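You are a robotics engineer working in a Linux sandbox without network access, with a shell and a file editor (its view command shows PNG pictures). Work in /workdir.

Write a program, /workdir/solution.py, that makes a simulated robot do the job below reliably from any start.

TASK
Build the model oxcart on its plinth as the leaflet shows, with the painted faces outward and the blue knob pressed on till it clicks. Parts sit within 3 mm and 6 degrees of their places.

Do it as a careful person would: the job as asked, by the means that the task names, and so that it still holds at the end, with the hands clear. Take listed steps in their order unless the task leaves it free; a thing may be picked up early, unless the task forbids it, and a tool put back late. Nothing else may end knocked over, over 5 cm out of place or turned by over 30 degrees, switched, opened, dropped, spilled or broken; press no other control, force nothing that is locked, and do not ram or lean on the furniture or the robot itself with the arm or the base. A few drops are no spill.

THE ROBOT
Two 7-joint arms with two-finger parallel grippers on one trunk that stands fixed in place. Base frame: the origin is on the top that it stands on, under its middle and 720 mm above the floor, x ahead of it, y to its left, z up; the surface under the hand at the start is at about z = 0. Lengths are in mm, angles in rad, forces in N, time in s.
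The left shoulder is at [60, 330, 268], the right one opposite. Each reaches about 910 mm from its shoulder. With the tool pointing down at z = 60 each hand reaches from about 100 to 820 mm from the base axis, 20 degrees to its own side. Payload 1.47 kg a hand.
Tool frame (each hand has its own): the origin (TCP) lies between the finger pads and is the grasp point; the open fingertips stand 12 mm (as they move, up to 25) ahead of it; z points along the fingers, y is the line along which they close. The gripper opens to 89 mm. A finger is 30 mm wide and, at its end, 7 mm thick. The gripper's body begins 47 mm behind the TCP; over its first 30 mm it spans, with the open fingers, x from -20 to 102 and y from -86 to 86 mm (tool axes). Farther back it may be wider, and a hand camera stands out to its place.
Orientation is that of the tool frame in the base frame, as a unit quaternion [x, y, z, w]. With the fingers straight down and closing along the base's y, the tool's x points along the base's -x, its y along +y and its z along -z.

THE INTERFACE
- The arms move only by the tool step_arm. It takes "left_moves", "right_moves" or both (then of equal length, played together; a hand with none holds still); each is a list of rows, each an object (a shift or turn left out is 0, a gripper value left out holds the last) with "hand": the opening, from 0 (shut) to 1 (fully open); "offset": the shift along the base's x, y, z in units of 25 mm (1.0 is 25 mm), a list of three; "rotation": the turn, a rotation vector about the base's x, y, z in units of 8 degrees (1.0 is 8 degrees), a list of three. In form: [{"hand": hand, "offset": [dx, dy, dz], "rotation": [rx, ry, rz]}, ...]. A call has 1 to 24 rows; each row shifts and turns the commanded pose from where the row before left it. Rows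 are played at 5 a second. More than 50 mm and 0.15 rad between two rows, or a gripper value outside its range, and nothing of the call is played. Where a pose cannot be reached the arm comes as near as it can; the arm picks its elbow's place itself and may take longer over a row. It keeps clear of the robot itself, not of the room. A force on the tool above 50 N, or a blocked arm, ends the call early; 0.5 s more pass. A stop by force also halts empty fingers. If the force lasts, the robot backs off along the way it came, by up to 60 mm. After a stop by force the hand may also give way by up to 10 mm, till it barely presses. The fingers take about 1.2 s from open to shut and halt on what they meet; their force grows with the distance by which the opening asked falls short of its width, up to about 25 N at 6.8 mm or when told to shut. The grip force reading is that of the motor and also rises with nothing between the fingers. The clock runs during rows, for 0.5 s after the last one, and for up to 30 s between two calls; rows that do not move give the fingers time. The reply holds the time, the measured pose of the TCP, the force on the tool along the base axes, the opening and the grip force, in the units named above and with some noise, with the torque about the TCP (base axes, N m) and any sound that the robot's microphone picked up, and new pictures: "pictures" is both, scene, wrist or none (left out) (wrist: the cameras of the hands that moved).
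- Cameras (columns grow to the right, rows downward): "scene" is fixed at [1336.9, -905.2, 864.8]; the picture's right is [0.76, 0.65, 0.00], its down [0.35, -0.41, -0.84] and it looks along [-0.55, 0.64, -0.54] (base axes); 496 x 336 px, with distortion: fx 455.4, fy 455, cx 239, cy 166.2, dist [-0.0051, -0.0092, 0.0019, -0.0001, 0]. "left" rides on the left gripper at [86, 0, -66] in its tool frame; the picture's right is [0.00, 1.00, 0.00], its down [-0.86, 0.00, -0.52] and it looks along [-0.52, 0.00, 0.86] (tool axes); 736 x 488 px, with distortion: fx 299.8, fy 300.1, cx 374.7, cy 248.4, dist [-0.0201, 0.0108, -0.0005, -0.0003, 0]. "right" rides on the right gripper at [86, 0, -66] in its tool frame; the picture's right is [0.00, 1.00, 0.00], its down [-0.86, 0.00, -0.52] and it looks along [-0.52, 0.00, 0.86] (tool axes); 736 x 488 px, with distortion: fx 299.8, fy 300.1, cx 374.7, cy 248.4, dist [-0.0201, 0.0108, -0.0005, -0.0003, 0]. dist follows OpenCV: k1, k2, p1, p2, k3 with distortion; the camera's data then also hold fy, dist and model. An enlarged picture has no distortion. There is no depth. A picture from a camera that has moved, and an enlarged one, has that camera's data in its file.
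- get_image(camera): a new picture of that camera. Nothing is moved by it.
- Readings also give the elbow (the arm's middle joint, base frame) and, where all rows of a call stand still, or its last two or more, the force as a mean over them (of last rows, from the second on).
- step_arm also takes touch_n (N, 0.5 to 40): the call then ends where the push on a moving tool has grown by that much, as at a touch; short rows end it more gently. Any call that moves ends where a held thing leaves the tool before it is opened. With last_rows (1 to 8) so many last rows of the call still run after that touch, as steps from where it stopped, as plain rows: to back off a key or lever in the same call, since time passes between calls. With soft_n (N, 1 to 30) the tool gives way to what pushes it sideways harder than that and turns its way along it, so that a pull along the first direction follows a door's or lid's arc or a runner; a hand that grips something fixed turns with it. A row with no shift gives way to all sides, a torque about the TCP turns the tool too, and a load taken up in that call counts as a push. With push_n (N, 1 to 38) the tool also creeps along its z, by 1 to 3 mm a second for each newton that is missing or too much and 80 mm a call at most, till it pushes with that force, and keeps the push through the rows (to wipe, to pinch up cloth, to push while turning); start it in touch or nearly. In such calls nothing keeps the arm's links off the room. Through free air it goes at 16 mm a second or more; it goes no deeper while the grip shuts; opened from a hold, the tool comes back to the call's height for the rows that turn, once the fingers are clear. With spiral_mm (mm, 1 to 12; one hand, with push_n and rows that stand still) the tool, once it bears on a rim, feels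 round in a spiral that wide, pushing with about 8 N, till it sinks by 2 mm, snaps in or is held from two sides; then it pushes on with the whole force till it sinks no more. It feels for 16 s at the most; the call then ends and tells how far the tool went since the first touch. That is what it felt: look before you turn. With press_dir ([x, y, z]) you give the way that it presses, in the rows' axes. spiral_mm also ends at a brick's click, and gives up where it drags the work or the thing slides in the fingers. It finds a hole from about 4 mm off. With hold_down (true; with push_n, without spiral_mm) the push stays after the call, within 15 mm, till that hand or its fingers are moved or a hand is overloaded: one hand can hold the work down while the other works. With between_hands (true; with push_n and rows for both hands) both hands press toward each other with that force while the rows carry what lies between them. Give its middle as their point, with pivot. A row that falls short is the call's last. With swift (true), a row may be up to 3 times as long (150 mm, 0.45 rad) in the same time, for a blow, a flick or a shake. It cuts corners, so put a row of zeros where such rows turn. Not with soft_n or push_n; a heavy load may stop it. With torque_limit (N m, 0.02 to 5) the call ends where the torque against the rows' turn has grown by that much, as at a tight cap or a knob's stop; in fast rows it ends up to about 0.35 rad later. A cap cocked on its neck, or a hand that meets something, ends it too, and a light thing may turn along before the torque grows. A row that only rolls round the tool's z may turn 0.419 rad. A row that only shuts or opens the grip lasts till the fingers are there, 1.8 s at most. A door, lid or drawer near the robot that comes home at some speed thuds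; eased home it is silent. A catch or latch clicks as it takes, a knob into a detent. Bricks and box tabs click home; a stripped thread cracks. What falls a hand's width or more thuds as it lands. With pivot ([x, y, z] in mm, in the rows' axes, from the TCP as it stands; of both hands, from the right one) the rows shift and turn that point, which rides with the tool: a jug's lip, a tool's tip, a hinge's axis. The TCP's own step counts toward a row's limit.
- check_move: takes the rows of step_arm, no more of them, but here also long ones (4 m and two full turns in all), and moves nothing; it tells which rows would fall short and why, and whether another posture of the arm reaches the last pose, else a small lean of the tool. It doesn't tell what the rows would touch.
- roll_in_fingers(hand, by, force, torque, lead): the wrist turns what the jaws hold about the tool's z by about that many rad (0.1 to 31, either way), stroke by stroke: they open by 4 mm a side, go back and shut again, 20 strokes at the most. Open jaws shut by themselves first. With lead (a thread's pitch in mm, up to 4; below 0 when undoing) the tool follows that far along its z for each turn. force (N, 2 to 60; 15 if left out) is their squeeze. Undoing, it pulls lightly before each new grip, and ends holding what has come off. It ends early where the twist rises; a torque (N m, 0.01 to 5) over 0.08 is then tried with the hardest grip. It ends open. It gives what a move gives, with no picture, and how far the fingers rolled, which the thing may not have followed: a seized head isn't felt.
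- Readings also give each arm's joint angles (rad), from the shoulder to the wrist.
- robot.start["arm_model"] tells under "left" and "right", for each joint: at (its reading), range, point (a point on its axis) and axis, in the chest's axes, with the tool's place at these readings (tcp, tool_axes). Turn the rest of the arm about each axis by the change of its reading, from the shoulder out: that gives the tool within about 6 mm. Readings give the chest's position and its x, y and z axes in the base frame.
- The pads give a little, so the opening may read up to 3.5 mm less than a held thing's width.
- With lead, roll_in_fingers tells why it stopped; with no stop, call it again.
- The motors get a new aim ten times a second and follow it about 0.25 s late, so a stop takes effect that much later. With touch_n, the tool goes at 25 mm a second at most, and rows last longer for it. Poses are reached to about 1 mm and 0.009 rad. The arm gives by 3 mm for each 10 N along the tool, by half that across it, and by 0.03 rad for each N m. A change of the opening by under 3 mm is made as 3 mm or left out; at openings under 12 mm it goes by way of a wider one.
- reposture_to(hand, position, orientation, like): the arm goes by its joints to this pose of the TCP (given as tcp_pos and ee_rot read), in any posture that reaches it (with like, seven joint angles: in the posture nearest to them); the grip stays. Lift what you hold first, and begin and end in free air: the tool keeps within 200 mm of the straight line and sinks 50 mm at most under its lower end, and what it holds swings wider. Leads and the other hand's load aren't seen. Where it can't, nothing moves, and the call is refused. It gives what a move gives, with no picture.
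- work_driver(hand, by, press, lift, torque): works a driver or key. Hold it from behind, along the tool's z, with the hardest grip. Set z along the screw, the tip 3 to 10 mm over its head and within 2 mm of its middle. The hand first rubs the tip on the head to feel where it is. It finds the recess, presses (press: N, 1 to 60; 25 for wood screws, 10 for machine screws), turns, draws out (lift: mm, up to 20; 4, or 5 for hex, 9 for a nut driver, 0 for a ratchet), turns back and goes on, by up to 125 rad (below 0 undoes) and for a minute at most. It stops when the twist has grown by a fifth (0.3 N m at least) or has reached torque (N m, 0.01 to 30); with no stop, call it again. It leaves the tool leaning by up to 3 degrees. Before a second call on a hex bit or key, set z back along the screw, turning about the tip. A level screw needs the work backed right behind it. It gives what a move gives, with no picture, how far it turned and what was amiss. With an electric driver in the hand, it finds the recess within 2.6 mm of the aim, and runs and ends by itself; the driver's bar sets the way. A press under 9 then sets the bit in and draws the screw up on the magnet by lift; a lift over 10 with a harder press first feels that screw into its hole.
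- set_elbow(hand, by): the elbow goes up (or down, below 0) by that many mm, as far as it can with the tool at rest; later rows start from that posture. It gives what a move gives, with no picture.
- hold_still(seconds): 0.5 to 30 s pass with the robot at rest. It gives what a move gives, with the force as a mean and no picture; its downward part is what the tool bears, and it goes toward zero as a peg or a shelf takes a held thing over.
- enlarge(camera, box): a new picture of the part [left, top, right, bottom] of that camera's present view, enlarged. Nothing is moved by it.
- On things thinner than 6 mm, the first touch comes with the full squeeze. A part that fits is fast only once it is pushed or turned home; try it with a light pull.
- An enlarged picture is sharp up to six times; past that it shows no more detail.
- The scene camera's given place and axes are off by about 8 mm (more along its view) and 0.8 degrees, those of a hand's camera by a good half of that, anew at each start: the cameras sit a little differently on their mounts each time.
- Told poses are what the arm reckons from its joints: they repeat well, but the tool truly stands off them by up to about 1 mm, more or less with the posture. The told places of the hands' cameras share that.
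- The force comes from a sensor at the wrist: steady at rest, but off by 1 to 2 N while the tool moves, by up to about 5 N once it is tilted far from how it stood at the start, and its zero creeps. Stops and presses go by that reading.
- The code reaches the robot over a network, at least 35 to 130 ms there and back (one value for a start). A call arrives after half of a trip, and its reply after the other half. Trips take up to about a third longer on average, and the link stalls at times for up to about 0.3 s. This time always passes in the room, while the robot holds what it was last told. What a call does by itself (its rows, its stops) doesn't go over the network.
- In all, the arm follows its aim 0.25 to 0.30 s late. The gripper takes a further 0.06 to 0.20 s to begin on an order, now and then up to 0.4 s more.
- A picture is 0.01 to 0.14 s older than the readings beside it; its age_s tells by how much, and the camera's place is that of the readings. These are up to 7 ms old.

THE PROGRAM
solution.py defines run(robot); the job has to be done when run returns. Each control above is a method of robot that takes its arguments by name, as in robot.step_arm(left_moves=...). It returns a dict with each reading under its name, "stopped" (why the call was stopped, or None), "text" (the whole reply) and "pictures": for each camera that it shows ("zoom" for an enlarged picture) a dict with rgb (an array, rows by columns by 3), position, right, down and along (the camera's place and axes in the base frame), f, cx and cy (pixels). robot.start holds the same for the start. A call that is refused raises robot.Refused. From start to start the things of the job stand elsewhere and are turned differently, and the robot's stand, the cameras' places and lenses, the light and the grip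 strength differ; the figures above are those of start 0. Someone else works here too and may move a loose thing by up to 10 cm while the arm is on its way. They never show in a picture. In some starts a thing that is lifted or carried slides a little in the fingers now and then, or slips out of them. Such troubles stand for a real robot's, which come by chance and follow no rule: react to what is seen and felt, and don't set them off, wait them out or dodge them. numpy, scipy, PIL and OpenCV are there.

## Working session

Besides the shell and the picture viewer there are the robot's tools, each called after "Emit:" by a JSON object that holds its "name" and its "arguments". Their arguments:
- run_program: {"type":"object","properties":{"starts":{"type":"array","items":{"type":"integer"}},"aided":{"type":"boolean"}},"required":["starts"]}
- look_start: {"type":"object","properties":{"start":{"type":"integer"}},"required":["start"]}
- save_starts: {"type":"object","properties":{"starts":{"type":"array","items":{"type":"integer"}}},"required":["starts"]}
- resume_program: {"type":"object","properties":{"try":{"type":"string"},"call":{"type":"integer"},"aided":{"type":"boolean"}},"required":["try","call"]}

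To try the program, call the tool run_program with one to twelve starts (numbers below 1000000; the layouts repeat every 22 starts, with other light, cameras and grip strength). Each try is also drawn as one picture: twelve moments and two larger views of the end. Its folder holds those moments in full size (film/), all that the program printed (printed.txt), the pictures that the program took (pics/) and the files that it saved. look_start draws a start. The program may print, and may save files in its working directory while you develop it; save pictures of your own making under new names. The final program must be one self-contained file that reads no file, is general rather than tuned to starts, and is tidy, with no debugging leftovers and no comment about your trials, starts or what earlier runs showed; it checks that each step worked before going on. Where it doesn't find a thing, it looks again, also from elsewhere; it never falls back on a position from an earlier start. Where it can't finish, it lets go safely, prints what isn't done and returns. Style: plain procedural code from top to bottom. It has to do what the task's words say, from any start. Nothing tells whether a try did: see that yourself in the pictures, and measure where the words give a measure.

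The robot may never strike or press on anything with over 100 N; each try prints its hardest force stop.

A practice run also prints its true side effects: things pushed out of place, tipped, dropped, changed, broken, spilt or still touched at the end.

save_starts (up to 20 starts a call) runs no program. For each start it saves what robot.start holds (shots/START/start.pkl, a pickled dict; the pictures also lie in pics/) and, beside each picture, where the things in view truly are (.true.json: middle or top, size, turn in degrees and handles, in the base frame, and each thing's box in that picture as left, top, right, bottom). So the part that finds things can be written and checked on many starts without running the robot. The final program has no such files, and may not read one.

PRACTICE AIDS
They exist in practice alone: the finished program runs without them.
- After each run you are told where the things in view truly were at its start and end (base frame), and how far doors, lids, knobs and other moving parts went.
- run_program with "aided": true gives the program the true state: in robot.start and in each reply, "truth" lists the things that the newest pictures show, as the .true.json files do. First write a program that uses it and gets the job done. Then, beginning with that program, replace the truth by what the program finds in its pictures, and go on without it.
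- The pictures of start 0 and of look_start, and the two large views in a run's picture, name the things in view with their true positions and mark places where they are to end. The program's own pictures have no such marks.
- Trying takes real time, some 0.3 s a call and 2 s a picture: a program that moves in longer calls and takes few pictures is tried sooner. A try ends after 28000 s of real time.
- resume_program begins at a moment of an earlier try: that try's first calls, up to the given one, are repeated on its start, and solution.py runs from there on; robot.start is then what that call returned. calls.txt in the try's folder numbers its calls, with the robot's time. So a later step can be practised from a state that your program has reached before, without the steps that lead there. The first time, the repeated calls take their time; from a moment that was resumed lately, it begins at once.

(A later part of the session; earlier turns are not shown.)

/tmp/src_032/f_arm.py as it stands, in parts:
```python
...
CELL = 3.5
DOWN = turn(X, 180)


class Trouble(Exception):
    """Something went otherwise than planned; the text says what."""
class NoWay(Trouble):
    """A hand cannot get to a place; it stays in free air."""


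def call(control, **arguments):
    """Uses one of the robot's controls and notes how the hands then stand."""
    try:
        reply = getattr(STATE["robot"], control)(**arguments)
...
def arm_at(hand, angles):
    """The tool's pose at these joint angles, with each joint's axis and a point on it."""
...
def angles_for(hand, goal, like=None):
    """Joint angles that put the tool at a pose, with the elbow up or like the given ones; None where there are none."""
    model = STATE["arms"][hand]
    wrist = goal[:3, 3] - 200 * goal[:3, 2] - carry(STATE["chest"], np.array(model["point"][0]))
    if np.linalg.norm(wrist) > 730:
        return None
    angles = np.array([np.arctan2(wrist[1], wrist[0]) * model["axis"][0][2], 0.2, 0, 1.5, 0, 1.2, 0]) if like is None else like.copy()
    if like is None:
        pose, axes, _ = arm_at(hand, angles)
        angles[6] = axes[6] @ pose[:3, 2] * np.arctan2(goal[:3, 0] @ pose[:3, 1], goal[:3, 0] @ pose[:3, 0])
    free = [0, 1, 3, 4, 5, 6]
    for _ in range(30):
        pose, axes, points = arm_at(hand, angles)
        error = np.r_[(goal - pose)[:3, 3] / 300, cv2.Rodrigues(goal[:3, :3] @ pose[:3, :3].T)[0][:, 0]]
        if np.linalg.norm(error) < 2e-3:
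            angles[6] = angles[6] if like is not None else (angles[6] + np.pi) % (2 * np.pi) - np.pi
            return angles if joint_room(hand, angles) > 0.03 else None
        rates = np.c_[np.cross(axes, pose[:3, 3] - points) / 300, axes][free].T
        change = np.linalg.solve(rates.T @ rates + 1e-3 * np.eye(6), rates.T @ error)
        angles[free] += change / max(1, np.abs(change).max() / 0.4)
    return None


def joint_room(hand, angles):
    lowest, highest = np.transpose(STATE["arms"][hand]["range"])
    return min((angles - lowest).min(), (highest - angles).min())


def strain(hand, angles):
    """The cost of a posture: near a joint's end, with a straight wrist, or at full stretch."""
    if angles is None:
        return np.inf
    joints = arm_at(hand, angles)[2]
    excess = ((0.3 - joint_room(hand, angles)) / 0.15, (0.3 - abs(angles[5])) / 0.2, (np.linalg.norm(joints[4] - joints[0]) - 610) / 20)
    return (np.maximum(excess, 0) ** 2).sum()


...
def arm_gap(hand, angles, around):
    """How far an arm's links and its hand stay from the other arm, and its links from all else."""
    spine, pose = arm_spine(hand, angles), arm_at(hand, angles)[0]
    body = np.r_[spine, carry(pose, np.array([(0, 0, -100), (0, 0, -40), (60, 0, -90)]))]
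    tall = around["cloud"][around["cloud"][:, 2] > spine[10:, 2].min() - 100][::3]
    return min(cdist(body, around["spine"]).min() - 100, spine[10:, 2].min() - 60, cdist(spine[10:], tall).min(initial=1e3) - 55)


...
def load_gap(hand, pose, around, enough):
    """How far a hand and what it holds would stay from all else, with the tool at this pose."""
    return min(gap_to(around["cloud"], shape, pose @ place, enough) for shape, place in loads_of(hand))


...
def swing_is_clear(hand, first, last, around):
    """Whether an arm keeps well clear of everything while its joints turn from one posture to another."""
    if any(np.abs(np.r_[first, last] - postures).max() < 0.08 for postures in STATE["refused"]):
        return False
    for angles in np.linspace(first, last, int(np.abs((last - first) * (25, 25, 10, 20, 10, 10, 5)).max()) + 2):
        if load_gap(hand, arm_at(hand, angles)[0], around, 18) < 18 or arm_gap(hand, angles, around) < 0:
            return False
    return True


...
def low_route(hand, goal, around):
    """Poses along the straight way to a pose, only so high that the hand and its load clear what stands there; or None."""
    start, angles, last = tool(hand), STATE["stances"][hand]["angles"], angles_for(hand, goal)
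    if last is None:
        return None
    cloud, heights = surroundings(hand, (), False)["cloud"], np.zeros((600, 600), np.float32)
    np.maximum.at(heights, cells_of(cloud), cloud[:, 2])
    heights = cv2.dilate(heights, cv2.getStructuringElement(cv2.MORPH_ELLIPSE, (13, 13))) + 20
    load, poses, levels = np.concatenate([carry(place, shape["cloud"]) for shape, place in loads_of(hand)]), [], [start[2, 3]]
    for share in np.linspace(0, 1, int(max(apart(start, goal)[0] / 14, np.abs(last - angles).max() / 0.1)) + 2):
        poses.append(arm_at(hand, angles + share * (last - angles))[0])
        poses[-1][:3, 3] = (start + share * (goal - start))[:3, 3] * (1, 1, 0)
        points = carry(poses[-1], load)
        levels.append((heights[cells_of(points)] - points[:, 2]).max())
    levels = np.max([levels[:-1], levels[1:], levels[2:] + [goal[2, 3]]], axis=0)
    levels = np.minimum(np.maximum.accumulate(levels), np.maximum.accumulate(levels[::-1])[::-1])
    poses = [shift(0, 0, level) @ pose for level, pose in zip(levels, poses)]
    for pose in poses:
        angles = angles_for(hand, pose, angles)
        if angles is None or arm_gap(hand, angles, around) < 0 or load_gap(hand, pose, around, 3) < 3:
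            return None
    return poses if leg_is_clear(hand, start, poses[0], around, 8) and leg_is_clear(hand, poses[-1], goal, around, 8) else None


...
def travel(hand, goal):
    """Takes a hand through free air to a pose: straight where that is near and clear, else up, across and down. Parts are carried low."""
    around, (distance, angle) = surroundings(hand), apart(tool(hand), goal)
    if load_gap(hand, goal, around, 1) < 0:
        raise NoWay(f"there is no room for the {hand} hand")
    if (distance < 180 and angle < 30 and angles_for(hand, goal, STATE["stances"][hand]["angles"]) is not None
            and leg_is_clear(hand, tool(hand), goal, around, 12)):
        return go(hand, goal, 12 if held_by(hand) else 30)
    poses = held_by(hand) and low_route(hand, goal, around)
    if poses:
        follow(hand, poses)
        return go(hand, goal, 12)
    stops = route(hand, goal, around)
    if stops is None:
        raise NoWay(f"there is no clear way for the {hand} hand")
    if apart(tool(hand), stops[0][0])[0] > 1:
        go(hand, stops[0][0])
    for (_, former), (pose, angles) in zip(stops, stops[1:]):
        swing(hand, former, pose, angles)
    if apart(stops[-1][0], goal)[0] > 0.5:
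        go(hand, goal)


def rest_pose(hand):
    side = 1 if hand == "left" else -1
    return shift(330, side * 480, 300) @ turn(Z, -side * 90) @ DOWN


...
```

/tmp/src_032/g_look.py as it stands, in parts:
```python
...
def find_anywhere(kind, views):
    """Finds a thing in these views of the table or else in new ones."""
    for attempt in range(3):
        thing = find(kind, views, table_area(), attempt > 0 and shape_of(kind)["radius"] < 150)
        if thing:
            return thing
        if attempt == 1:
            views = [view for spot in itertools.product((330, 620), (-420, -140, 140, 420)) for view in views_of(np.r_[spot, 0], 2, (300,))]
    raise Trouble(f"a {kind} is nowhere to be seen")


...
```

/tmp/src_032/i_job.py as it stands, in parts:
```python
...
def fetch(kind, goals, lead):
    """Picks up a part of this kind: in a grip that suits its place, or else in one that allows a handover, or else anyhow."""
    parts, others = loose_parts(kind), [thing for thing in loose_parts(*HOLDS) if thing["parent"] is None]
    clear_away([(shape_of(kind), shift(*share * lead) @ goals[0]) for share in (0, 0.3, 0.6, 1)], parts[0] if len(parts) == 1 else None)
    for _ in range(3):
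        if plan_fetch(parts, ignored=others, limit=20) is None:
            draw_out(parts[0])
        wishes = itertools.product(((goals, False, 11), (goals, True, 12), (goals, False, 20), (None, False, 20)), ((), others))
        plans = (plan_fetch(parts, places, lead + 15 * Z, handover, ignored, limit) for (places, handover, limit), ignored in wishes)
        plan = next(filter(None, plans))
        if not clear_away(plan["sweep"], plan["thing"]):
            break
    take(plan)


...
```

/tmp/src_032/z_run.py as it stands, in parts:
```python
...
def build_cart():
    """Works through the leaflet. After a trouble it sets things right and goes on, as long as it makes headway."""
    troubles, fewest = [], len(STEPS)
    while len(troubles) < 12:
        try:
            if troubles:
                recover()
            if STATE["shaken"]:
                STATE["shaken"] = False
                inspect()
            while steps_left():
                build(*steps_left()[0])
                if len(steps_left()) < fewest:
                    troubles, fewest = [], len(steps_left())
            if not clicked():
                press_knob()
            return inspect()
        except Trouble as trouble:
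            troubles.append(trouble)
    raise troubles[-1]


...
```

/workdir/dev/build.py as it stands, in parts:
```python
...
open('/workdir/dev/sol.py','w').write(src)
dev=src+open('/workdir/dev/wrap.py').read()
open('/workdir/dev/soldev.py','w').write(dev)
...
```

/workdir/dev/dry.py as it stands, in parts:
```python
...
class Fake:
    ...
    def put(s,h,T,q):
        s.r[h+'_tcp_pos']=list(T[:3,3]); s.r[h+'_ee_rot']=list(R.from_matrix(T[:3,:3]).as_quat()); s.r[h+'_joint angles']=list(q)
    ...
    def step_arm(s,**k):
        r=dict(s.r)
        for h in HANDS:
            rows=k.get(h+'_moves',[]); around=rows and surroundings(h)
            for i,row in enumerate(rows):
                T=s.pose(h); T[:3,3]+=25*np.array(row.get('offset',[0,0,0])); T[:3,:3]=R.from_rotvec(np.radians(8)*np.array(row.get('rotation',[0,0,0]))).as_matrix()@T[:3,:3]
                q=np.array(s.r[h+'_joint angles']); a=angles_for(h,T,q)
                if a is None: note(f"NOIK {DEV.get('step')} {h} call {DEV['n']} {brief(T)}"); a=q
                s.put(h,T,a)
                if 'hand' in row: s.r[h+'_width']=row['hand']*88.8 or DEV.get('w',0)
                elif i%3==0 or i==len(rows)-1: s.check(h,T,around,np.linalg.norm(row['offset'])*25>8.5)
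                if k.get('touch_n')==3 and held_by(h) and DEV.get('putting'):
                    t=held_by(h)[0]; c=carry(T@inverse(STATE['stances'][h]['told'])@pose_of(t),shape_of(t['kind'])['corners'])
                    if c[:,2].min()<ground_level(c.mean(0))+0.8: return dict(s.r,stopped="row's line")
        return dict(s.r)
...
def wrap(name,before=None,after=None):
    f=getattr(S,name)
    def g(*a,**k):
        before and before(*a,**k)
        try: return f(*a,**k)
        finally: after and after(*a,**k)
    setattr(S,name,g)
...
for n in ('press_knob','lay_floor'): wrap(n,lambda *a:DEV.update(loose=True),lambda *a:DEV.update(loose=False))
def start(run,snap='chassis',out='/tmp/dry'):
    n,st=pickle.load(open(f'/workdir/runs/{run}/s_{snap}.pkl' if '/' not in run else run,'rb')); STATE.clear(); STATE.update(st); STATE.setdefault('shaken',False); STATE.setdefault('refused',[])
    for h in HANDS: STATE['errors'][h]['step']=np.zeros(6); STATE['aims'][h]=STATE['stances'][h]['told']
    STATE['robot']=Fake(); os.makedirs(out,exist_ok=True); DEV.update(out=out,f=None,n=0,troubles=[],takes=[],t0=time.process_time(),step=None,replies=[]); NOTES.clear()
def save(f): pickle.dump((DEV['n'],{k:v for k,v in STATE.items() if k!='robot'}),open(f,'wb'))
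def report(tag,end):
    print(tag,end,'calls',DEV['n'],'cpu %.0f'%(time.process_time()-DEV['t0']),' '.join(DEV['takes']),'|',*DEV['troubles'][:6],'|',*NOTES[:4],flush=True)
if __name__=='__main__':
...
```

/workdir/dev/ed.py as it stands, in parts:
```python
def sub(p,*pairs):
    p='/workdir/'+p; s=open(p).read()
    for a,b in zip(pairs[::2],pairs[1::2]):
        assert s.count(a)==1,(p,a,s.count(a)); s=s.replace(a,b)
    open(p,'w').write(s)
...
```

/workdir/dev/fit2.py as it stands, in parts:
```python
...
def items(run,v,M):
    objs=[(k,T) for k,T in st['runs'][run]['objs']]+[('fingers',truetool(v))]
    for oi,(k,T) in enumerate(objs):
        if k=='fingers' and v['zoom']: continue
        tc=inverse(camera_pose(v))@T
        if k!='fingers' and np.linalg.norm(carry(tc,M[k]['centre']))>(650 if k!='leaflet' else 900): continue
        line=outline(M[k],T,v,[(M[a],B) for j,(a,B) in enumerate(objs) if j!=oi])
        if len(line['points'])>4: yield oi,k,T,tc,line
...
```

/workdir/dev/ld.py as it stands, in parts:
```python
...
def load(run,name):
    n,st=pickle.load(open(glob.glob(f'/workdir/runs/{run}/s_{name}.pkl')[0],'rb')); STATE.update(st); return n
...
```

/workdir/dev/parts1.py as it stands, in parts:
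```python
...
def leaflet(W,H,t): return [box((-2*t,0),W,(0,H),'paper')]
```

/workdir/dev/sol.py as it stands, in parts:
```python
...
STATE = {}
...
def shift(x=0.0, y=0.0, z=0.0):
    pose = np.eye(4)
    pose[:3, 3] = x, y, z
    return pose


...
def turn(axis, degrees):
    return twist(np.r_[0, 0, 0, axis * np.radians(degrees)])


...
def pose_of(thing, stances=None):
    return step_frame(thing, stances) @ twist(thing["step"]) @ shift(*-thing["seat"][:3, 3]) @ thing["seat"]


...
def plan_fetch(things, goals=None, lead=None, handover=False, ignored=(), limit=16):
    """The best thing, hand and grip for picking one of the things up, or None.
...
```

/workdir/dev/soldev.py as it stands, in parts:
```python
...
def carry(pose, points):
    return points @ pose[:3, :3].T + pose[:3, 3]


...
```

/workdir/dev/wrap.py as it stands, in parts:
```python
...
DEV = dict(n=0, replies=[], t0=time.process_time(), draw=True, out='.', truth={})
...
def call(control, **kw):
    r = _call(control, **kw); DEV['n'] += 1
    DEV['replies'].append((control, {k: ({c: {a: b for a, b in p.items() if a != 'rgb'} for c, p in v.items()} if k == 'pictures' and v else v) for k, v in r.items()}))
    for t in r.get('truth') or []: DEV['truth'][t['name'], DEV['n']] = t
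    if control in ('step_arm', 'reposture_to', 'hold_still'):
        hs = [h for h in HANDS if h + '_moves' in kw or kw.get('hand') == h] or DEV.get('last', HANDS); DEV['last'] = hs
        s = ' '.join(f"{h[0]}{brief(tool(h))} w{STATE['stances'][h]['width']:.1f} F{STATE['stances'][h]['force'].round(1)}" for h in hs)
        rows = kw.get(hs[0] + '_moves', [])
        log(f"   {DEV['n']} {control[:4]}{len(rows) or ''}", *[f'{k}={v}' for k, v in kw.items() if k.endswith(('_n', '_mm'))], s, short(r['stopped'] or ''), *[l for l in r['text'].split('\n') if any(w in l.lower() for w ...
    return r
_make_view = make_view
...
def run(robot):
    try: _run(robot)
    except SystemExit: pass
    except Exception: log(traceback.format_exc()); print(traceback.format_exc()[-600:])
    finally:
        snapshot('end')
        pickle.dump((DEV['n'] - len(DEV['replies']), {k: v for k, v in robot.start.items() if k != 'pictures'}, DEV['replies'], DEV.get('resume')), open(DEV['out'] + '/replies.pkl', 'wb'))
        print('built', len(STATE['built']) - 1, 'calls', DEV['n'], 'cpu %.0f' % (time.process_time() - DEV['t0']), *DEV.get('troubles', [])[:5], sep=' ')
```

```bash
cd /workdir/dev; cat > t38.py <<'E'
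import pickle,numpy as np,collections
from soldev import *
rows=pickle.load(open('/tmp/lean.pkl','rb'))
bad={'022_start6','022_start7','024_start17','024_start20','028_start45','028_start50','028_start57'}
RIM=np.array([(-151.6+0.6*d,y,257.2-d) for y in range(-210,211,20) for d in (0,20,40)])
def room(r):
    u,v,w=((carry(r['P'],RIM)-r['pt'][1])@np.c_[r['ax'][2],r['ax'][1],np.cross(r['ax'][1],r['ax'][2])]).T
    bulk=np.minimum(48+0.35*np.maximum(u,0),69+0.16*v)
    return np.maximum(np.hypot(np.minimum(u,0),w)-bulk,np.abs(v-36)-90).min()
per=collections.defaultdict(list); P=[]
for r in rows:
    if r['run'] in bad: continue
    g=room(r)
    if r['F']: P.append((round(g),r['F'],r['c'][:4],r['run'],r['i']))
    elif g<0: per[r['run'],r['h']].append((r['i'],round(g)))
print(sorted(P)[::-1][:25])
print('holds',sorted(p[0] for p in P if p[2]=='hold'))
for k,v in per.items(): print(k,len(v),v[0][0],v[-1][0],min(g for _,g in v))
# survey with the worst leaflet
W=[r for r in rows if r['run']=='029_start11'][0]['P']; W2=[r for r in rows if r['run']=='032_start85'][0]['P']
for h,P_ in (('right',W),('left',W2)):
    print(h,'survey',sorted({(r['i'],round(room(dict(r,P=P_)))) for r in rows if r['run']=='032_start66' and r['h']==h and r['i']<54 and r['c']!='hold_still'}))
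E
./py t38.py; cat ../src/j_floor.py ../src/k_knob.py
```

```text
[(37, 19, 'repo', '032_start87', 64), (2, 44, 'step', '029_start20', 1278), (-3, 4, 'step', '029_start20', 397), (-4, 17, 'step', '028_start53', 858), (-4, 7, 'step', '029_start20', 392), (-5, 13, 'step', '032_start75', 356), (-5, 7, 'step', '029_start20', 457), (-5, 7, 'step', '029_start20', 391), (-5, 7, 'step', '029_start0', 383), (-6, 37, 'step', '022_start13', 654), (-6, 14, 'step', '022_start13', 650), (-6, 12, 'hold', '022_start13', 651), (-6, 10, 'step', '022_start13', 647), (-6, 9, 'step', '029_start20', 393), (-6, 9, 'hold', '022_start13', 648), (-6, 5, 'hold', '029_start20', 394), (-6, 4, 'step', '029_start20', 395), (-6, 4, 'step', '029_start20', 386), (-6, 4, 'hold', '029_start20', 396), (-6, 4, 'hold', '029_start20', 387), (-8, 24, 'step', '022_start13', 652), (-8, 13, 'step', '028_start53', 854), (-8, 12, 'step', '028_start53', 855), (-9, 20, 'step', '028_start53', 856), (-9, 17, 'hold', '028_start53', 857)]
holds [-16, -16, -16, -15, -15, -15, -14, -14, -14, -14, -14, -14, -13, -11, -9, -6, -6, -6, -6, -6]
('020_start1', 'left') 18 180 203 -4
('020_start1', 'right') 5 449 453 -3
('020_start3', 'right') 109 1 271 -25
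('020_start4', 'right') 22 183 789 -2
('022_start10', 'right') 53 1 271 -3
('022_start13', 'right') 178 1 671 -6
('022_start19', 'left') 1 1 1 -33
('022_start2', 'right') 68 1 322 -2
('022_start3', 'right') 69 1 760 -6
('022_start5', 'right') 43 1 219 -2
('022_start9', 'right') 30 1 221 -4
('024_start11', 'right') 5 185 682 -13
('024_start12', 'right') 87 181 527 -13
('024_start12', 'left') 1 223 223 -16
('024_start15', 'left') 21 104 131 -23
('024_start15', 'right') 18 195 790 -8
('024_start16', 'left') 21 130 157 -13
('024_start16', 'right') 10 233 243 -2
('024_start18', 'right') 135 1 695 -1
('024_start18', 'left') 1 223 223 -10
('024_start21', 'right') 186 1 1024 -11
('024_start29', 'right') 12 743 829 -10
('024_start31', 'right') 309 1 1122 -7
('024_start8', 'right') 152 1 809 -2
('027_start18', 'right') 6 51 60 -1
('028_start44', 'right') 195 1 822 -2
('028_start46', 'right') 176 1 965 -6
('028_start47', 'right') 180 1 855 -9
('028_start48', 'left') 3 1 244 -35
('028_start49', 'right') 176 1 843 -7
('028_start53', 'right') 198 1 937 -4
('028_start54', 'right') 163 1 862 -7
('028_start56', 'right') 129 1 870 -13
('028_start56', 'left') 2 2 3 -5
('029_start0', 'right') 35 249 666 -12
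('029_start1', 'right') 2 1256 1257 -2
('029_start11', 'right') 4 254 258 -8
('029_start13', 'right') 264 1 1023 -1
('029_start15', 'left') 24 111 229 -41
('029_start15', 'right') 22 191 1094 -3
('029_start16', 'right') 14 240 320 -4
('029_start2', 'right') 280 1 1222 -4
('029_start20', 'right') 238 1 1359 -7
('029_start21', 'right') 262 1 1126 -15
('029_start4', 'left') 23 755 783 -39
('029_start5', 'right') 28 1 388 -7
('029_start8', 'right') 104 1 438 -11
('030_start59', 'left') 23 1 133 -22
('030_start59', 'right') 52 220 787 -9
('030_start60', 'right') 18 187 238 -2
('030_start61', 'right') 160 1 830 -6
('030_start62', 'right') 201 1 861 -4
('030_start63', 'left') 1 1 1 -31
('030_start64', 'right') 135 1 821 -8
('030_start65', 'right') 29 1 290 -12
('030_start73', 'right') 236 1 976 -13
('030_start74', 'right') 179 1 878 -2
('030_start76', 'right') 223 1 971 -2
('030_start77', 'right') 40 194 661 -13
('031_start65', 'right') 13 280 293 0
('032_start66', 'right') 17 564 581 -1
('032_start68', 'right') 194 1 855 -4
('032_start69', 'right') 196 1 930 -10
('032_start70', 'left') 23 1 133 -47
('032_start71', 'right') 189 1 844 -8
('032_start72', 'right') 178 1 854 -8
('032_start75', 'right') 68 185 1016 -6
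('032_start78', 'right') 182 1 888 -14
('032_start78', 'left') 30 106 142 -7
('032_start85', 'left') 24 1 840 -39
('032_start87', 'right') 162 1 936 -11
right survey [(1, 2), (2, 2), (5, 2), (8, 2), (11, 2), (14, 2), (17, 2), (20, 2), (23, 2), (26, 2), (27, 8), (30, 42), (33, 38), (36, 55), (39, 36), (42, 55), (45, 47), (48, 65), (51, 65), (53, 57)]
left survey [(1, -15), (2, 70), (5, 43), (8, 46), (11, 85), (14, 67), (17, 40), (20, 86), (23, 36), (26, 75), (27, 75), (30, 75), (33, 75), (36, 75), (39, 75), (42, 75), (45, 75), (48, 75), (51, 75), (53, 75)]


# ---------------------------------------------------------------- the floor, which is too wide for one hand

def floor_hands(pose, spare):
    """Both hands with shut fingers at the two ends of the floor. The left one takes the far end, and leans where that needs its reach."""
    pose = max(equal_poses("floor", pose), key=lambda equal: equal[0, 0] + equal[1, 0])
    far_end = centre_of(STATE["built"]["plinth"])[:2] + (83 - 50 * pose_of(STATE["built"]["plinth"])[0, 0], 0)
    lean = np.clip((np.linalg.norm(far_end - arm_spine("left", np.zeros(7))[0, :2]) - 665) / 3, 0, 14)
    at_end = shift(83 + spare, 0, 5.3) @ turn(Y, 3)
    return dict(left=pose @ at_end @ turn(X, -lean) @ turn(Z, -90) @ FINGERTIP, right=pose @ HALF_TURN @ at_end @ turn(Z, -90) @ FINGERTIP)


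def make_room(pose, margin):
    """Sets aside what would be in the way of the floor at this pose, or of the hands at its ends."""
    hands = [(hand_shape(0), at) for spare in (0, 4) for at in floor_hands(pose, spare).values()]
    clear_away([(shape_of("floor"), pose)] + hands, margin=margin)


def see_floor(floor, views):
    """Fits the loose floor to these views."""
    seat(floor, None, pose_of(floor), slack((20, 20, 1), (1, 1, 20)))
    refit(views, [floor])
    if make_sure_of(floor, views, slack((10, 3, 0.5), (0.5, 0.5, 3)), pose_of(floor)) < CONVINCING:
        lose(floor, "is not where it was")


def drag_floor(floor):
    """Draws the floor away from its tray's rim with a fingertip, to make room for a hand behind it."""
    hand, tray = "left", pose_of(next(thing for thing in STATE["things"] if thing["kind"] == "body_tray"))
    for attempt in range(5):
        in_tray = (inverse(tray) @ pose_of(floor))[:3, 3]
        if in_tray[0] > 21.5 or np.linalg.norm(in_tray - (0, 0, 16)) > 40:
            return
        way = shift(*(25.5 - in_tray[0]) * tray[:3, 0])
        make_room(way @ pose_of(floor), 3)
        press = tray @ shift(31 + max(in_tray[0], 0) * 0.8, in_tray[1], 26) @ turn(Z, -90) @ FINGERTIP
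        point_at(hand, press)
        see_floor(floor, [look(hand)])
        drag(hand, press, 3 + attempt, way)
        set_pose(floor, shift(*-2 * tray[:3, 0]) @ way @ pose_of(floor))
        see_floor(floor, [look(hand)])
    raise Trouble("the floor does not come away from the tray's rim")


def floor_forces(zero):
    """How hard the hands squeeze the floor, and how hard something under it pushes back."""
    call("hold_still", seconds=0.5)
    left, right = (STATE["stances"][hand]["force"] - zero[hand] for hand in HANDS)
    return (left - right) @ unit((tool("left") - tool("right"))[:3, 3]) / 2, (left + right)[2]


def squeeze_floor(floor):
    """Takes the floor between the backs of both hands' fingers. Returns the hands' force readings without it."""
    make_room(pose_of(floor), 1)
    park("left")
    for hand in ("right", "left"):
        set_width(hand, 0)
        travel(hand, shift(0, 0, 40) @ floor_hands(pose_of(floor), 2)[hand])
    see_floor(floor, [look(hand) for hand in HANDS])
    pose, goals = pose_of(floor), floor_hands(pose_of(floor), 2)
    move({hand: shift(0, 0, 16) @ goals[hand] for hand in HANDS}, 10, touch_n=12)
    move(goals, 2, touch_n=5)
    if max((tool(hand) - goals[hand])[2, 3] for hand in HANDS) > 2.5:
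        move({hand: shift(0, 0, 40) @ goals[hand] for hand in HANDS}, 10)
        lose(floor, "leaves the fingers no room")
    call("hold_still", seconds=0.5)
    zero, along = {hand: STATE["stances"][hand]["force"] for hand in HANDS}, unit((goals["left"] - goals["right"])[:3, 3])
    for _ in range(8):
        missing = 13 - floor_forces(zero)[0]
        if missing < 2:
            break
        move({hand: shift(*-side * min(missing / 3.5, 2.5) * along) @ aim_of(hand) for hand, side in zip(HANDS, SIGNS)}, 1)
    pose = shift(*((tool("left") + tool("right"))[:3, 3] / 2 - pose[:3, 3]) @ along * along) @ pose
    seat(floor, "left", inverse(tool("left")) @ pose, slack((2, 1, 2), (1, 2, 1)))
    return zero


def carry_floor(floor, goal, pace, zero):
    """Moves the floor to a pose between both hands. Returns how hard something pushes it up there."""
    start, aims = pose_of(floor), {hand: aim_of(hand) for hand in HANDS}
    pieces = int(apart(start, goal)[1] / 10) + 1
    for piece in range(1, pieces + 1):
        if move({hand: between(start, goal, piece / pieces) @ inverse(start) @ aims[hand] for hand in HANDS}, pace):
            break
    squeeze, support = floor_forces(zero)
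    if squeeze < 4:
        raise Trouble("the floor slipped from between the hands")
    return support


def lower_floor(floor, chassis, place, zero):
    """Lowers the floor onto the chassis' pegs. Returns whether they entered its holes."""
    for attempt in range(6):
        nudge = shift(*STATE["dice"].normal(0, 0.25 * attempt, 2))
        for height in (16, 13, 13):
            views = [look(hand) for hand in HANDS]
            refit(views, list(STATE["built"].values()) + [floor])
            make_sure_of(floor, views, slack((1, 5, 3), (6, 1, 2)), pose_of(floor))
            carry_floor(floor, pose_of(chassis) @ place @ shift(0, 0, height) @ nudge, 8, zero)
        if all(carry_floor(floor, pose_of(chassis) @ place @ shift(0, 0, height) @ nudge, 2, zero) < 6 for height in (7, 4)):
            carry_floor(floor, pose_of(chassis) @ place @ shift(0, 0, 0.5), 2, zero)
            return True
        carry_floor(floor, pose_of(chassis) @ place @ shift(0, 0, 16), 4, zero)
    return False


def lay_floor(name, chassis, place):
    """Sets the floor on the chassis, or back where it lay if it will not go on."""
    floor, laid = loose_parts("floor")[0], False
    drag_floor(floor)
    zero = squeeze_floor(floor)
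    start = pose_of(floor)
    place = min(equal_poses("floor", place), key=lambda equal: apart(start, pose_of(chassis) @ equal)[1])
    way = [start, shift(0, 0, 20) @ start, shift(0, 0, 150 - start[2, 3]) @ start, pose_of(chassis) @ place @ shift(0, 0, 67)]
    try:
        for pose, pace in zip(way[1:], (5, 15, 15)):
            carry_floor(floor, pose, pace, zero)
        laid = lower_floor(floor, chassis, place, zero)
        for pose in [] if laid else way[::-1]:
            carry_floor(floor, pose, 8, zero)
    finally:
        pose, along = pose_of(floor), unit((tool("left") - tool("right"))[:3, 3])
        seat(floor, None, pose, FREE)["lost"] = not laid
        move({hand: shift(*side * 6 * along) @ tool(hand) for hand, side in zip(HANDS, SIGNS)}, 2)
        move({hand: shift(0, 0, 70) @ aim_of(hand) for hand in HANDS}, 15)
    if not laid:
        raise Trouble("the floor does not go onto its pegs")
    set_pose(seat(floor, chassis, place, slack(3, 4)), pose)
    set_width("left", PEEPING)
    confirm(name, floor, watch_cart("left", floor, None))


# ---------------------------------------------------------------- pressing the knob home

def plan_press(knob_top, bar_top):
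    """Which hand presses the knob, and the poses of both: the other one leans on the tie bar next to it."""
    shut, options = hand_shape(0), []
    cloud = surroundings("left", (), False)["cloud"]
    for hand, lean, toward, heading, own in itertools.product(HANDS, (15, 25), range(0, 360, 45), range(0, 360, 90), range(0, 360, 90)):
        holding = bar_top @ turn(Z, toward) @ turn(Y, lean) @ turn(Z, heading) @ FINGERTIP
        options.append((lean + STATE["dice"].normal(0, 3), hand, {hand: knob_top @ turn(Z, own) @ FINGERTIP, other(hand): holding}))
    for _, hand, poses in sorted(options, key=lambda option: option[0]):
        beside = np.concatenate([carry(shift(0, 0, rise) @ poses[hand], shut["cloud"]) for rise in (-60, 0, 60)])
        if (gap_to(beside, shut, poses[other(hand)], 20) == 20 and gap_to(cloud, shut, shift(0, 0, 9) @ poses[other(hand)], 2) == 2
                and all(both_can_stand({each: shift(0, 0, rise) @ poses[each] for each in HANDS}) for rise in (0, 45))):
            return hand, poses
    raise Trouble("the hands cannot both get at the cart")


def clicked():
    return "snap" in STATE["heard"] or "click" in STATE["heard"]


def press_knob():
    """Presses on the knob, harder and harder till it clicks, while the other hand keeps the cart from tipping."""
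    chassis, knob = pose_of(STATE["built"]["chassis"]), STATE["built"]["knob"]
    rise = (inverse(chassis) @ pose_of(knob))[2, 3]
    hand, poses = plan_press(chassis @ shift(176.1, 0, rise + 20.6), chassis @ shift(62, 0, 89.8))
    order = sorted(HANDS, key=lambda each: poses[each][0, 3])
    for each in HANDS:
        park(each)
    for each in order:
        set_width(each, 0)
        travel(each, shift(0, 0, 45) @ poses[each])
    for each, press in ((other(hand), 4), (hand, 0)):
        go(each, shift(0, 0, 12) @ poses[each], 12)
        move({each: shift(0, 0, -10) @ poses[each]}, 1.5, touch_n=3)
        move({each: shift(0, 0, -press) @ aim_of(each)}, 1)
    for _ in range(22):
        move({hand: shift(0, 0, -1.8) @ aim_of(hand)})
        call("hold_still", seconds=0.5)
        if clicked() or STATE["stances"][hand]["force"][2] > 38 or tool(hand)[2, 3] < poses[hand][2, 3] - 14:
            break
    for each in (hand, other(hand)):
        move({each: shift(0, 0, 45) @ poses[each]}, 8)
    for each in order[::-1]:
        park(each)
    if not clicked():
        raise Trouble("the knob does not click")
```

```bash
cd /workdir/dev; cat > /tmp/a.py <<'E'
exec(open('t38.py').read().split('per=')[0])
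def det(r):
    u,v,w=((carry(r['P'],RIM)-r['pt'][1])@np.c_[r['ax'][2],r['ax'][1],np.cross(r['ax'][1],r['ax'][2])]).T
    bulk=np.minimum(48+0.35*np.maximum(u,0),69+0.16*v)
    g=np.maximum(np.hypot(np.minimum(u,0),w)-bulk,np.abs(v-36)-90); k=g.argmin()
    print(r['run'],r['h'],r['i'],r['q'][:3],np.array([u[k],v[k],w[k]]).round(),RIM[k],g[k].round())
for run,h,i in (('032_start70','left',1),('032_start70','left',110),('032_start69','right',1),('032_start69','right',900),('029_start15','left',111),('032_start78','left',110),('032_start66','right',570)):
    det([r for r in rows if r['run']==run and r['h']==h and r['i']>=i][0])
E
./py /tmp/a.py
```

```text
032_start70 left 1 [ 1.37 -1.02 -0.73] [150.  76. -34.] [-127.6  190.   217.2] -47.0
032_start70 left 110 [ 1.42 -0.84 -0.  ] [124.  88. -44.] [-127.6  210.   217.2] -38.0
032_start69 right 1 [-0.54 -0.58  0.03] [-31. 124.  30.] [-151.6 -210.   257.2] -2.0
032_start69 right 900 [0.45 0.36 0.05] [ 37.  33. 122.] [-151.6 -210.   257.2] 61.0
029_start15 left 111 [ 1.42 -0.91  0.01] [158.  85. -61.] [-127.6  210.   217.2] -22.0
032_start78 left 111 [ 1.46 -0.8   0.01] [153. 118. -81.] [-127.6  210.   217.2] -7.0
032_start66 right 571 [-0.49 -0.58 -0.01] [-32. 125.  34.] [-151.6 -190.   257.2] -1.0
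```

```bash
cd /workdir/dev; cat > t38.py <<'E'
import pickle,numpy as np,collections,sys
from soldev import *
rows=pickle.load(open('/tmp/lean.pkl','rb'))
bad={'022_start6','022_start7','024_start17','024_start20','028_start45','028_start50','028_start57'}
RIM=np.array([(-151.6+0.6*d,y,257.2-d) for y in range(-210,211,20) for d in (0,20,40)])
def room(r,mirror=True):
    U=r['ax'][2]*np.sign(r['ax'][2][2]); V=r['ax'][1]*(-1 if mirror and r['h']=='left' else 1)
    u,v,w=((carry(r['P'],RIM)-r['pt'][1])@np.c_[U,V,np.cross(V,U)]).T
    bulk=np.minimum(48+0.35*np.maximum(u,0),69+0.16*v)
    return np.max([np.abs(w)-bulk,np.abs(v-36)-90,-u-25],axis=0).min()
per=collections.defaultdict(list); P=[]; L=[]
for r in rows:
    if r['run'] in bad: continue
    g=room(r)
    if r['h']=='left': L.append((g,room(r,False)))
    if r['F']: P.append((round(g),r['F'],r['c'][:4],r['run'],r['i']))
    elif g<0: per[r['run'],r['h']].append((r['i'],round(g)))
print('left min room mirrored / not',np.min(L,axis=0), [r['ax'][1].round(2) for r in rows[:2]],[r['q'][0] for r in rows[:2]])
print('holds',sorted(p[0] for p in P if p[2]=='hold'))
for k,v in per.items():
    if k[0]>'028': print(k,len(v),v[0][0],v[-1][0],min(g for _,g in v))
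print('rest',sorted({round(room(r)) for r in rows if r['h']=='right' and r['i']==10 and r['run'] not in bad}))
E
./py t38.py
```

```text
left min room mirrored / not [-15.89  -9.74] [array([0.89, 0.46, 0.  ]), array([0.52, 0.86, 0.  ])] [np.float64(1.094), np.float64(-0.541)]
holds [-16, -16, -16, -15, -15, -15, -14, -14, -14, -14, -14, -14, -13, -11, -9, -6, -6, -6, -6, -6]
('028_start44', 'right') 1 231 231 0
('028_start46', 'right') 10 242 252 -6
('028_start47', 'right') 6 189 197 -9
('028_start47', 'left') 6 365 371 -3
('028_start49', 'right') 10 229 239 -7
('028_start53', 'right') 18 237 853 -4
('028_start54', 'right') 2 821 822 -3
('028_start56', 'right') 10 186 239 -13
('029_start0', 'right') 20 249 385 -12
('029_start1', 'right') 2 1256 1257 -2
('029_start11', 'right') 4 254 258 -8
('029_start15', 'right') 7 191 1094 -3
('029_start16', 'right') 14 240 320 -4
('029_start16', 'left') 5 1106 1111 -1
('029_start2', 'right') 11 213 933 -4
('029_start20', 'right') 52 188 1309 -7
('029_start21', 'right') 41 214 906 -15
('029_start4', 'left') 6 472 479 -16
('029_start5', 'right') 10 378 388 -7
('029_start8', 'right') 4 278 391 -11
('030_start59', 'right') 14 220 787 -9
('030_start60', 'right') 18 187 238 -2
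('030_start61', 'right') 10 183 193 -6
('030_start62', 'right') 3 776 778 -1
('030_start64', 'right') 17 189 247 -8
('030_start65', 'right') 10 187 197 -12
('030_start73', 'right') 25 322 901 -14
('030_start76', 'right') 4 502 882 -3
('030_start77', 'right') 11 194 235 -13
('032_start68', 'right') 11 185 593 -4
('032_start69', 'right') 6 186 195 -10
('032_start69', 'left') 16 352 372 -5
('032_start70', 'left') 24 194 714 -1
('032_start71', 'right') 10 232 242 -8
('032_start72', 'right') 17 185 239 -8
('032_start75', 'right') 37 185 1016 -6
('032_start78', 'right') 6 233 241 -14
('032_start87', 'right') 17 216 852 -11
rest [16]
```

```bash
cd /workdir/dev; cat > /tmp/e.py <<'E'
from ed import *
sub('src/f_arm.py',
'''DOWN = turn(X, 180)
''','''DOWN = turn(X, 180)
LEAFLET_TOP = np.array([(0.6 * lower - 151.6, y, 257.2 - lower) for y in range(-210, 211, 20) for lower in (0, 20, 40)])
''',
'''    """A hand cannot get to a place; it stays in free air."""
''','''    """A hand cannot get to a place; it stays in free air."""


class Missing(Trouble):
    """A search of the whole table has not shown a thing."""
''',
'''    """Joint angles that put the tool at a pose, with the elbow up or like the given ones; None where there are none."""''',
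'''    """Joint angles that put the tool at a pose, with the elbow up or as a straight move from the given ones leaves it; or None."""''',
'''    free = [0, 1, 3, 4, 5, 6]
''','''    free = [joint for joint in range(7) if joint != 2 or like is not None]
''',
'''1e-3 * np.eye(6), rates.T''','''1e-3 * np.eye(len(free)), rates.T''',
'''def strain(hand, angles):
    """The cost of a posture: near a joint's end, with a straight wrist, or at full stretch."""''',
'''def shoulder_room(hand, angles):
    """How far the leaflet's top stays from an upper arm, which bulges out toward the robot's middle at the shoulder."""
    top = np.reshape([carry(pose_of(thing), LEAFLET_TOP) for thing in STATE["things"] if thing["kind"] == "leaflet"], (-1, 3))
    _, axes, points = arm_at(hand, angles)
    along, inward, ahead = axes[0, 2] * np.array([axes[2], axes[1], np.cross(axes[1], axes[2])]) @ (top - points[1]).T
    bulk = np.minimum(48 + 0.35 * np.maximum(along, 0), 69 + 0.16 * inward)
    return np.max([np.abs(ahead) - bulk, np.abs(inward - 36) - 90, -along - 25], axis=0).min(initial=100)


def is_safe(hand, angles):
    """Whether a straight move may end in this posture. An elbow that has drifted aside needs more room at the shoulder."""
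    return angles is not None and shoulder_room(hand, angles) > 20 * (abs(angles[2]) > 0.1)


def strain(hand, angles):
    """The cost of a posture: near a joint's end, with a straight wrist, at full stretch, or close over the leaflet."""''',
'''    excess = ((0.3 - joint_room(hand, angles)) / 0.15, (0.3 - abs(angles[5])) / 0.2, (np.linalg.norm(joints[4] - joints[0]) - 610) / 20)
''','''    excess = ((0.3 - joint_room(hand, angles)) / 0.15, (0.3 - abs(angles[5])) / 0.2, (np.linalg.norm(joints[4] - joints[0]) - 610) / 20,
              (2 - shoulder_room(hand, angles)) / 2)
''',
'''        if load_gap(hand, arm_at(hand, angles)[0], around, 18) < 18 or arm_gap(hand, angles, around) < 0:
''','''        if shoulder_room(hand, angles) < 0 or load_gap(hand, arm_at(hand, angles)[0], around, 18) < 18 or arm_gap(hand, angles, around) < 0:
''',
'''        if angles is None or arm_gap(hand, angles, around) < 0 or load_gap(hand, pose, around, 3) < 3:''',
'''        if not is_safe(hand, angles) or arm_gap(hand, angles, around) < 0 or load_gap(hand, pose, around, 3) < 3:''',
'''and angles_for(hand, goal, STATE["stances"][hand]["angles"]) is not None
''','''and is_safe(hand, angles_for(hand, goal, STATE["stances"][hand]["angles"]))
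''',
'''    side = 1 if hand == "left" else -1
    return shift(330, side * 480, 300) @ turn(Z, -side * 90) @ DOWN
''','''    """Where a hand waits: as far to its own side as the leaflet lets its shoulder turn."""
    side = 1 if hand == "left" else -1
    for aside in (480, 440, 400, 360):
        pose = shift(330, side * aside, 300) @ turn(Z, -side * 90) @ DOWN
        if is_safe(hand, angles_for(hand, pose)):
            break
    return pose
''')
sub('src/g_look.py','''    raise Trouble(f"a {kind} is nowhere to be seen")''','''    raise Missing(f"a {kind} is nowhere to be seen")''')
sub('src/z_run.py','''    while len(troubles) < 12:''','''    while len(troubles) < 20 and sum(isinstance(trouble, Missing) for trouble in troubles) < 3:''')
sub('src/i_job.py','''        wishes = itertools.product(((goals, False, 11), (goals, True, 12), (goals, False, 20), (None, False, 20)), ((), others))
        plans = (plan_fetch(parts, places, lead + 15 * Z, handover, ignored, limit) for (places, handover, limit), ignored in wishes)
''','''        wishes = ((goals, False, 11), (goals, True, 12), (goals, False, 20), (goals, True, 20), (None, False, 20))
        plans = (plan_fetch(parts, places, lead + 15 * Z, handover, ignored, limit)
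                 for places, handover, limit in wishes for ignored in ((), others))
''')
sub('dev/wrap.py','''if any(w in l.lower() for w in ('sound', 'heard', 'click', 'thud', 'microph'))])
''','''if any(w in l.lower() for w in ('sound', 'heard', 'click', 'thud', 'microph', 'leant'))], 'room %.0f' % min(shoulder_room(h, STATE['stances'][h]['angles']) for h in hs) if min(shoulder_room(h, STATE['stances'][h]['angles']) for h in hs) < 8 else '')
        if 'leant' in r['text']: DEV.setdefault('leant', []).append(DEV['n'])
''',"""'cpu %.0f' % (time.process_time() - DEV['t0']), *DEV.get('troubles', [])[:5]""","""'cpu %.0f' % (time.process_time() - DEV['t0']), 'leant', DEV.get('leant', [])[:3], *DEV.get('troubles', [])[:5]""")
sub('dev/dry.py','''                s.put(h,T,a)
                if 'hand' in row''','''                s.put(h,T,a); DEV['room']=min(DEV['room'],(round(shoulder_room(h,a)),h[0],DEV.get('step'),DEV['n']),key=lambda x:x[0])
                if 'hand' in row''',"step=None,replies=[])","step=None,replies=[],room=(99,),follows=0)","""'|',*DEV['troubles'][:6]""","""'room',DEV['room'],'low',DEV['follows'],'|',*DEV['troubles'][:6]""",
"def start(run","wrap('follow',lambda *a:DEV.update(follows=DEV['follows']+1))\ndef start(run")
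E
PYTHONPATH=. python /tmp/e.py; python build.py >/dev/null; ./py lint.py; nproc; free -g | head -2; ls -d ../runs/03[02]_start* | sed 's/.*start//' | awk '{print $1%22": "$1}' | sort -n | tr '\n' ' '
```

```text
[True, True] True
unused ['run'] []
2
               total        used        free      shared  buff/cache   available
Mem:               3           0           3           0           0           3
0: 66 1: 67 2: 68 3: 69 4: 70 5: 71 6: 72 7: 73 8: 74 9: 75 10: 76 11: 77 12: 78 13: 79 14: 80 15: 59 16: 60 17: 61 18: 62 19: 63 19: 85 20: 64 21: 65 21: 87 
```

```bash
cd /workdir/dev; (./py dry.py 030_start77 032_start69 032_start75 030_start64 030_start59 > /tmp/d1.txt 2>&1 &) ; (./py dry.py 032_start78 032_start87 030_start73 030_start79 032_start66 > /tmp/d2.txt 2>&1 &) ; sleep 570; cat /tmp/d1.txt /tmp/d2.txt
```

```text
030_start77 OK calls 457 cpu 120 chas:r0 whee:r0 whee:r0 pin:r2 pin:r2 side:l2 side:l2 gate:l0 gate:l0 sack:l0 sack:l1 bar:l3 bar:l3 yoke:l1 knob:r1 room (1, 'r', 'left pin', 84) low 13 | |
032_start69 OK calls 469 cpu 79 chas:r0 whee:r0 whee:r0 pin:r2 pin:r2 bar:l1 side:l2 side:l3 gate:l1 gate:l0 sack:l1 sack:l0 bar:r3 bar:l3 yoke:l1 knob:r2 room (-1, 'r', 'left pin', 84) low 12 | 138:put bar |
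032_start75 OK calls 480 cpu 257 chas:r0 whee:r0 whee:r0 pin:r2 pin:r2 side:l2 side:l2 gate:l0 gate:l0 sack:l0 sack:l2 sack>r0 bar:l3 bar:l3 yoke:l4 yoke>r2 knob:r2 room (0, 'r', 'knob', 436) low 14 | |
030_start64 OK calls 446 cpu 69 chas:r0 whee:r0 whee:r0 pin:r2 pin:r2 side:l2 side:l2 gate:l0 gate:l0 sack:l0 sack:l0 bar:r3 bar:l3 yoke:l1 knob:r1 room (4, 'r', 'right pin', 109) low 15 | |
032_start78 OK calls 468 cpu 76 chas:r0 whee:r0 whee:r0 pin:l3 pin:r2 bar:l2 side:l2 side:l2 gate:l0 gate:l0 sack:l0 sack:l0 bar:l2 bar:l2 yoke:l1 knob:r1 room (0, 'r', 'right pin', 113) low 14 | 145:put bar |
032_start87 OK calls 467 cpu 86 chas:r0 whee:r0 whee:r0 pin:r2 pin:r2 bar:l1 side:l2 side:l2 gate:l0 gate:l0 sack:l0 sack:l1 bar:l3 bar:r3 yoke:l1 knob:r2 room (-14, 'r', 'chassis', 0) low 15 | 140:put bar |
```

```bash
cd /workdir/dev; sleep 200; while pgrep -f dry.py >/dev/null; do sleep 5; done; tail -n +4 /tmp/d1.txt | cut -c1-330; tail -n +3 /tmp/d2.txt | cut -c1-330;  (./py dry.py 030_start74 030_start61 032_start71 032_start72 032_start68 030_start76 > /tmp/d1.txt 2>&1 &) ; (./py dry.py 030_start62 030_start60 032_start70 032_start80 032_start67 030_start63 > /tmp/d2.txt 2>&1 &)
```

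```text
Still running in the background as job /tmp/bash_jobs.1000/669104a1ae12 (pid 14058).
```

```bash
cd /workdir/dev; sleep 560; cat /tmp/d1.txt /tmp/d2.txt | cut -c1-330
```

```text
030_start74 OK calls 457 cpu 74 chas:r0 whee:r0 whee:r0 pin:r2 pin:r2 bar:l1 side:l2 side:l2 gate:l0 gate:l0 sack:l0 sack:l0 bar:l3 bar:l3 yoke:l2 knob:r1 room (8, 'r', 'floor', 159) low 16 | 140:put bar |
030_start61 OK calls 461 cpu 72 chas:r0 whee:r0 whee:r0 pin:r2 pin:r2 bar:l1 side:l2 side:l2 gate:l0 gate:l0 sack:l0 sack:l0 bar:l2 bar:r3 yoke:l1 knob:r1 room (2, 'r', 'left pin', 82) low 16 | 137:put bar |
032_start71 OK calls 456 cpu 67 chas:r0 whee:r0 whee:r0 pin:r2 pin:r2 bar:l1 side:l2 side:l2 gate:l0 gate:l0 sack:l0 sack:l0 bar:l2 bar:l3 yoke:r2 knob:r1 room (0, 'r', 'right pin', 111) low 15 | 141:put bar |
032_start72 OK calls 463 cpu 102 chas:r0 whee:r0 whee:r0 pin:r2 pin:r2 bar:l1 side:l2 side:l2 gate:l0 gate:l0 sack:l0 sack:l0 bar:l3 bar:l3 yoke:l2 knob:r1 room (1, 'r', 'left pin', 84) low 15 | 140:put bar |
032_start68 OK calls 456 cpu 69 chas:r0 whee:r0 whee:r0 pin:r2 pin:r2 bar:l1 side:l2 side:l2 gate:l0 gate:l0 sack:l0 sack:l0 bar:l2 bar:l3 yoke:l2 knob:r1 room (4, 'r', 'left pin', 84) low 14 | 139:put bar |
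030_start62 OK calls 461 cpu 71 chas:r0 whee:r0 whee:r0 pin:r2 pin:r2 bar:l1 side:l2 side:l2 gate:l0 gate:l0 sack:l0 sack:l0 bar:l2 bar:l2 yoke:l1 knob:r1 room (3, 'r', 'knob', 415) low 14 | 138:put bar |
030_start60 OK calls 469 cpu 70 chas:r0 whee:r0 whee:r0 pin:r2 pin:r2 bar:l1 side:l2 side:l2 gate:l0 gate:l0 sack:l0 sack:l1 bar:l2 bar:l3 yoke:l2 knob:r1 room (1, 'r', 'left pin', 83) low 16 | 139:put bar |
032_start70 OK calls 452 cpu 105 chas:r0 whee:r0 whee:r0 pin:r2 pin:r2 side:l2 side:l2 gate:l0 gate:l0 sack:l0 sack:l0 bar:l4 bar:l4 yoke:l2 knob:r1 room (2, 'l', 'yoke', 366) low 7 | |
032_start80 OK calls 445 cpu 82 chas:r0 whee:r0 whee:r0 pin:r2 pin:r2 side:l2 side:l2 gate:l0 gate:l0 sack:l0 sack:l1 bar:l2 bar:l2 yoke:l2 knob:r1 room (2, 'r', 'right pin', 106) low 13 | |
```

```bash
cd /workdir/dev; cat /tmp/bash_jobs.1000/669104a1ae12/stdout; pgrep -fa "python.*dry"; tail -n 2 /tmp/d1.txt /tmp/d2.txt | cut -c1-330
```

```text
030_start64 OK calls 446 cpu 69 chas:r0 whee:r0 whee:r0 pin:r2 pin:r2 side:l2 side:l2 gate:l0 gate:l0 sack:l0 sack:l0 bar:r3 bar:l3 yoke:l1 knob:r1 room (4, 'r', 'right pin', 109) low 15 | |
030_start59 OK calls 459 cpu 119 chas:r0 whee:r0 whee:r0 pin:r2 pin:r2 bar:l1 side:l2 side:l2 gate:l0 gate:l0 sack:l0 sack:l1 bar:l2 bar:l3 yoke:l1 knob:r3 room (0, 'r', 'knob', 412) low 16 | 138:put bar |
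030_start73 FAIL right pin calls 441 cpu 703 chas:r0 whee:r0 whee:r0 pin:l2 room (2, 'l', 'left pin', 87) low 4 | 117:pin cannot be gripped where it lies 135:pin cannot be gripped where it lies 152:pin cannot be gripped where it lies 170:pin cannot be gripped where it lies 187:pin cannot be gripped where it lies 204:pin cannot b
030_start79 OK calls 461 cpu 377 chas:r0 whee:r0 whee:r0 pin:r2 pin:r2 side:l2 side:l2 gate:l0 gate:l0 sack:l0 sack:l0 bar:l2 bar:l3 yoke:l1 knob:r2 knob:r8 room (3, 'l', 'yoke', 367) low 15 | 398:put knob 405:rip was found in which the knob can  |
032_start66 OK calls 464 cpu 64 chas:r0 whee:r0 whee:r0 pin:l2 pin:r2 bar:l1 side:l2 side:l2 gate:l0 gate:l0 sack:l0 sack:l0 bar:l2 bar:l2 yoke:l1 knob:r1 room (3, 'r', 'right pin', 112) low 15 | 144:put bar |
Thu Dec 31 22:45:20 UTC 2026
==> /tmp/d1.txt <==
032_start68 OK calls 456 cpu 69 chas:r0 whee:r0 whee:r0 pin:r2 pin:r2 bar:l1 side:l2 side:l2 gate:l0 gate:l0 sack:l0 sack:l0 bar:l2 bar:l3 yoke:l2 knob:r1 room (4, 'r', 'left pin', 84) low 14 | 139:put bar |
030_start76 OK calls 460 cpu 83 chas:r0 whee:r0 whee:r0 pin:r2 pin:r2 bar:l1 side:l2 side:l2 gate:l0 gate:l0 sack:l0 sack:l0 bar:l3 bar:l3 yoke:l2 knob:r2 room (0, 'r', 'knob', 414) low 15 | 140:put bar |

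==> /tmp/d2.txt <==
032_start67 OK calls 432 cpu 121 chas:r0 whee:r0 whee:r0 pin:r2 pin:r2 side:l2 side:l2 gate:l0 gate:l0 sack:l0 sack:l1 bar:l3 bar:l3 yoke:l2 knob:r5 room (4, 'r', 'floor', 136) low 11 | |
030_start63 OK calls 472 cpu 84 chas:r0 whee:r0 whee:r0 pin:l2 pin:r6 bar:l1 side:l2 side:l2 gate:l0 gate:l0 sack:l0 sack:l0 bar:l2 bar:l3 yoke:l1 knob:r1 room (3, 'l', 'left pin', 88) low 15 | 148:put bar |
```

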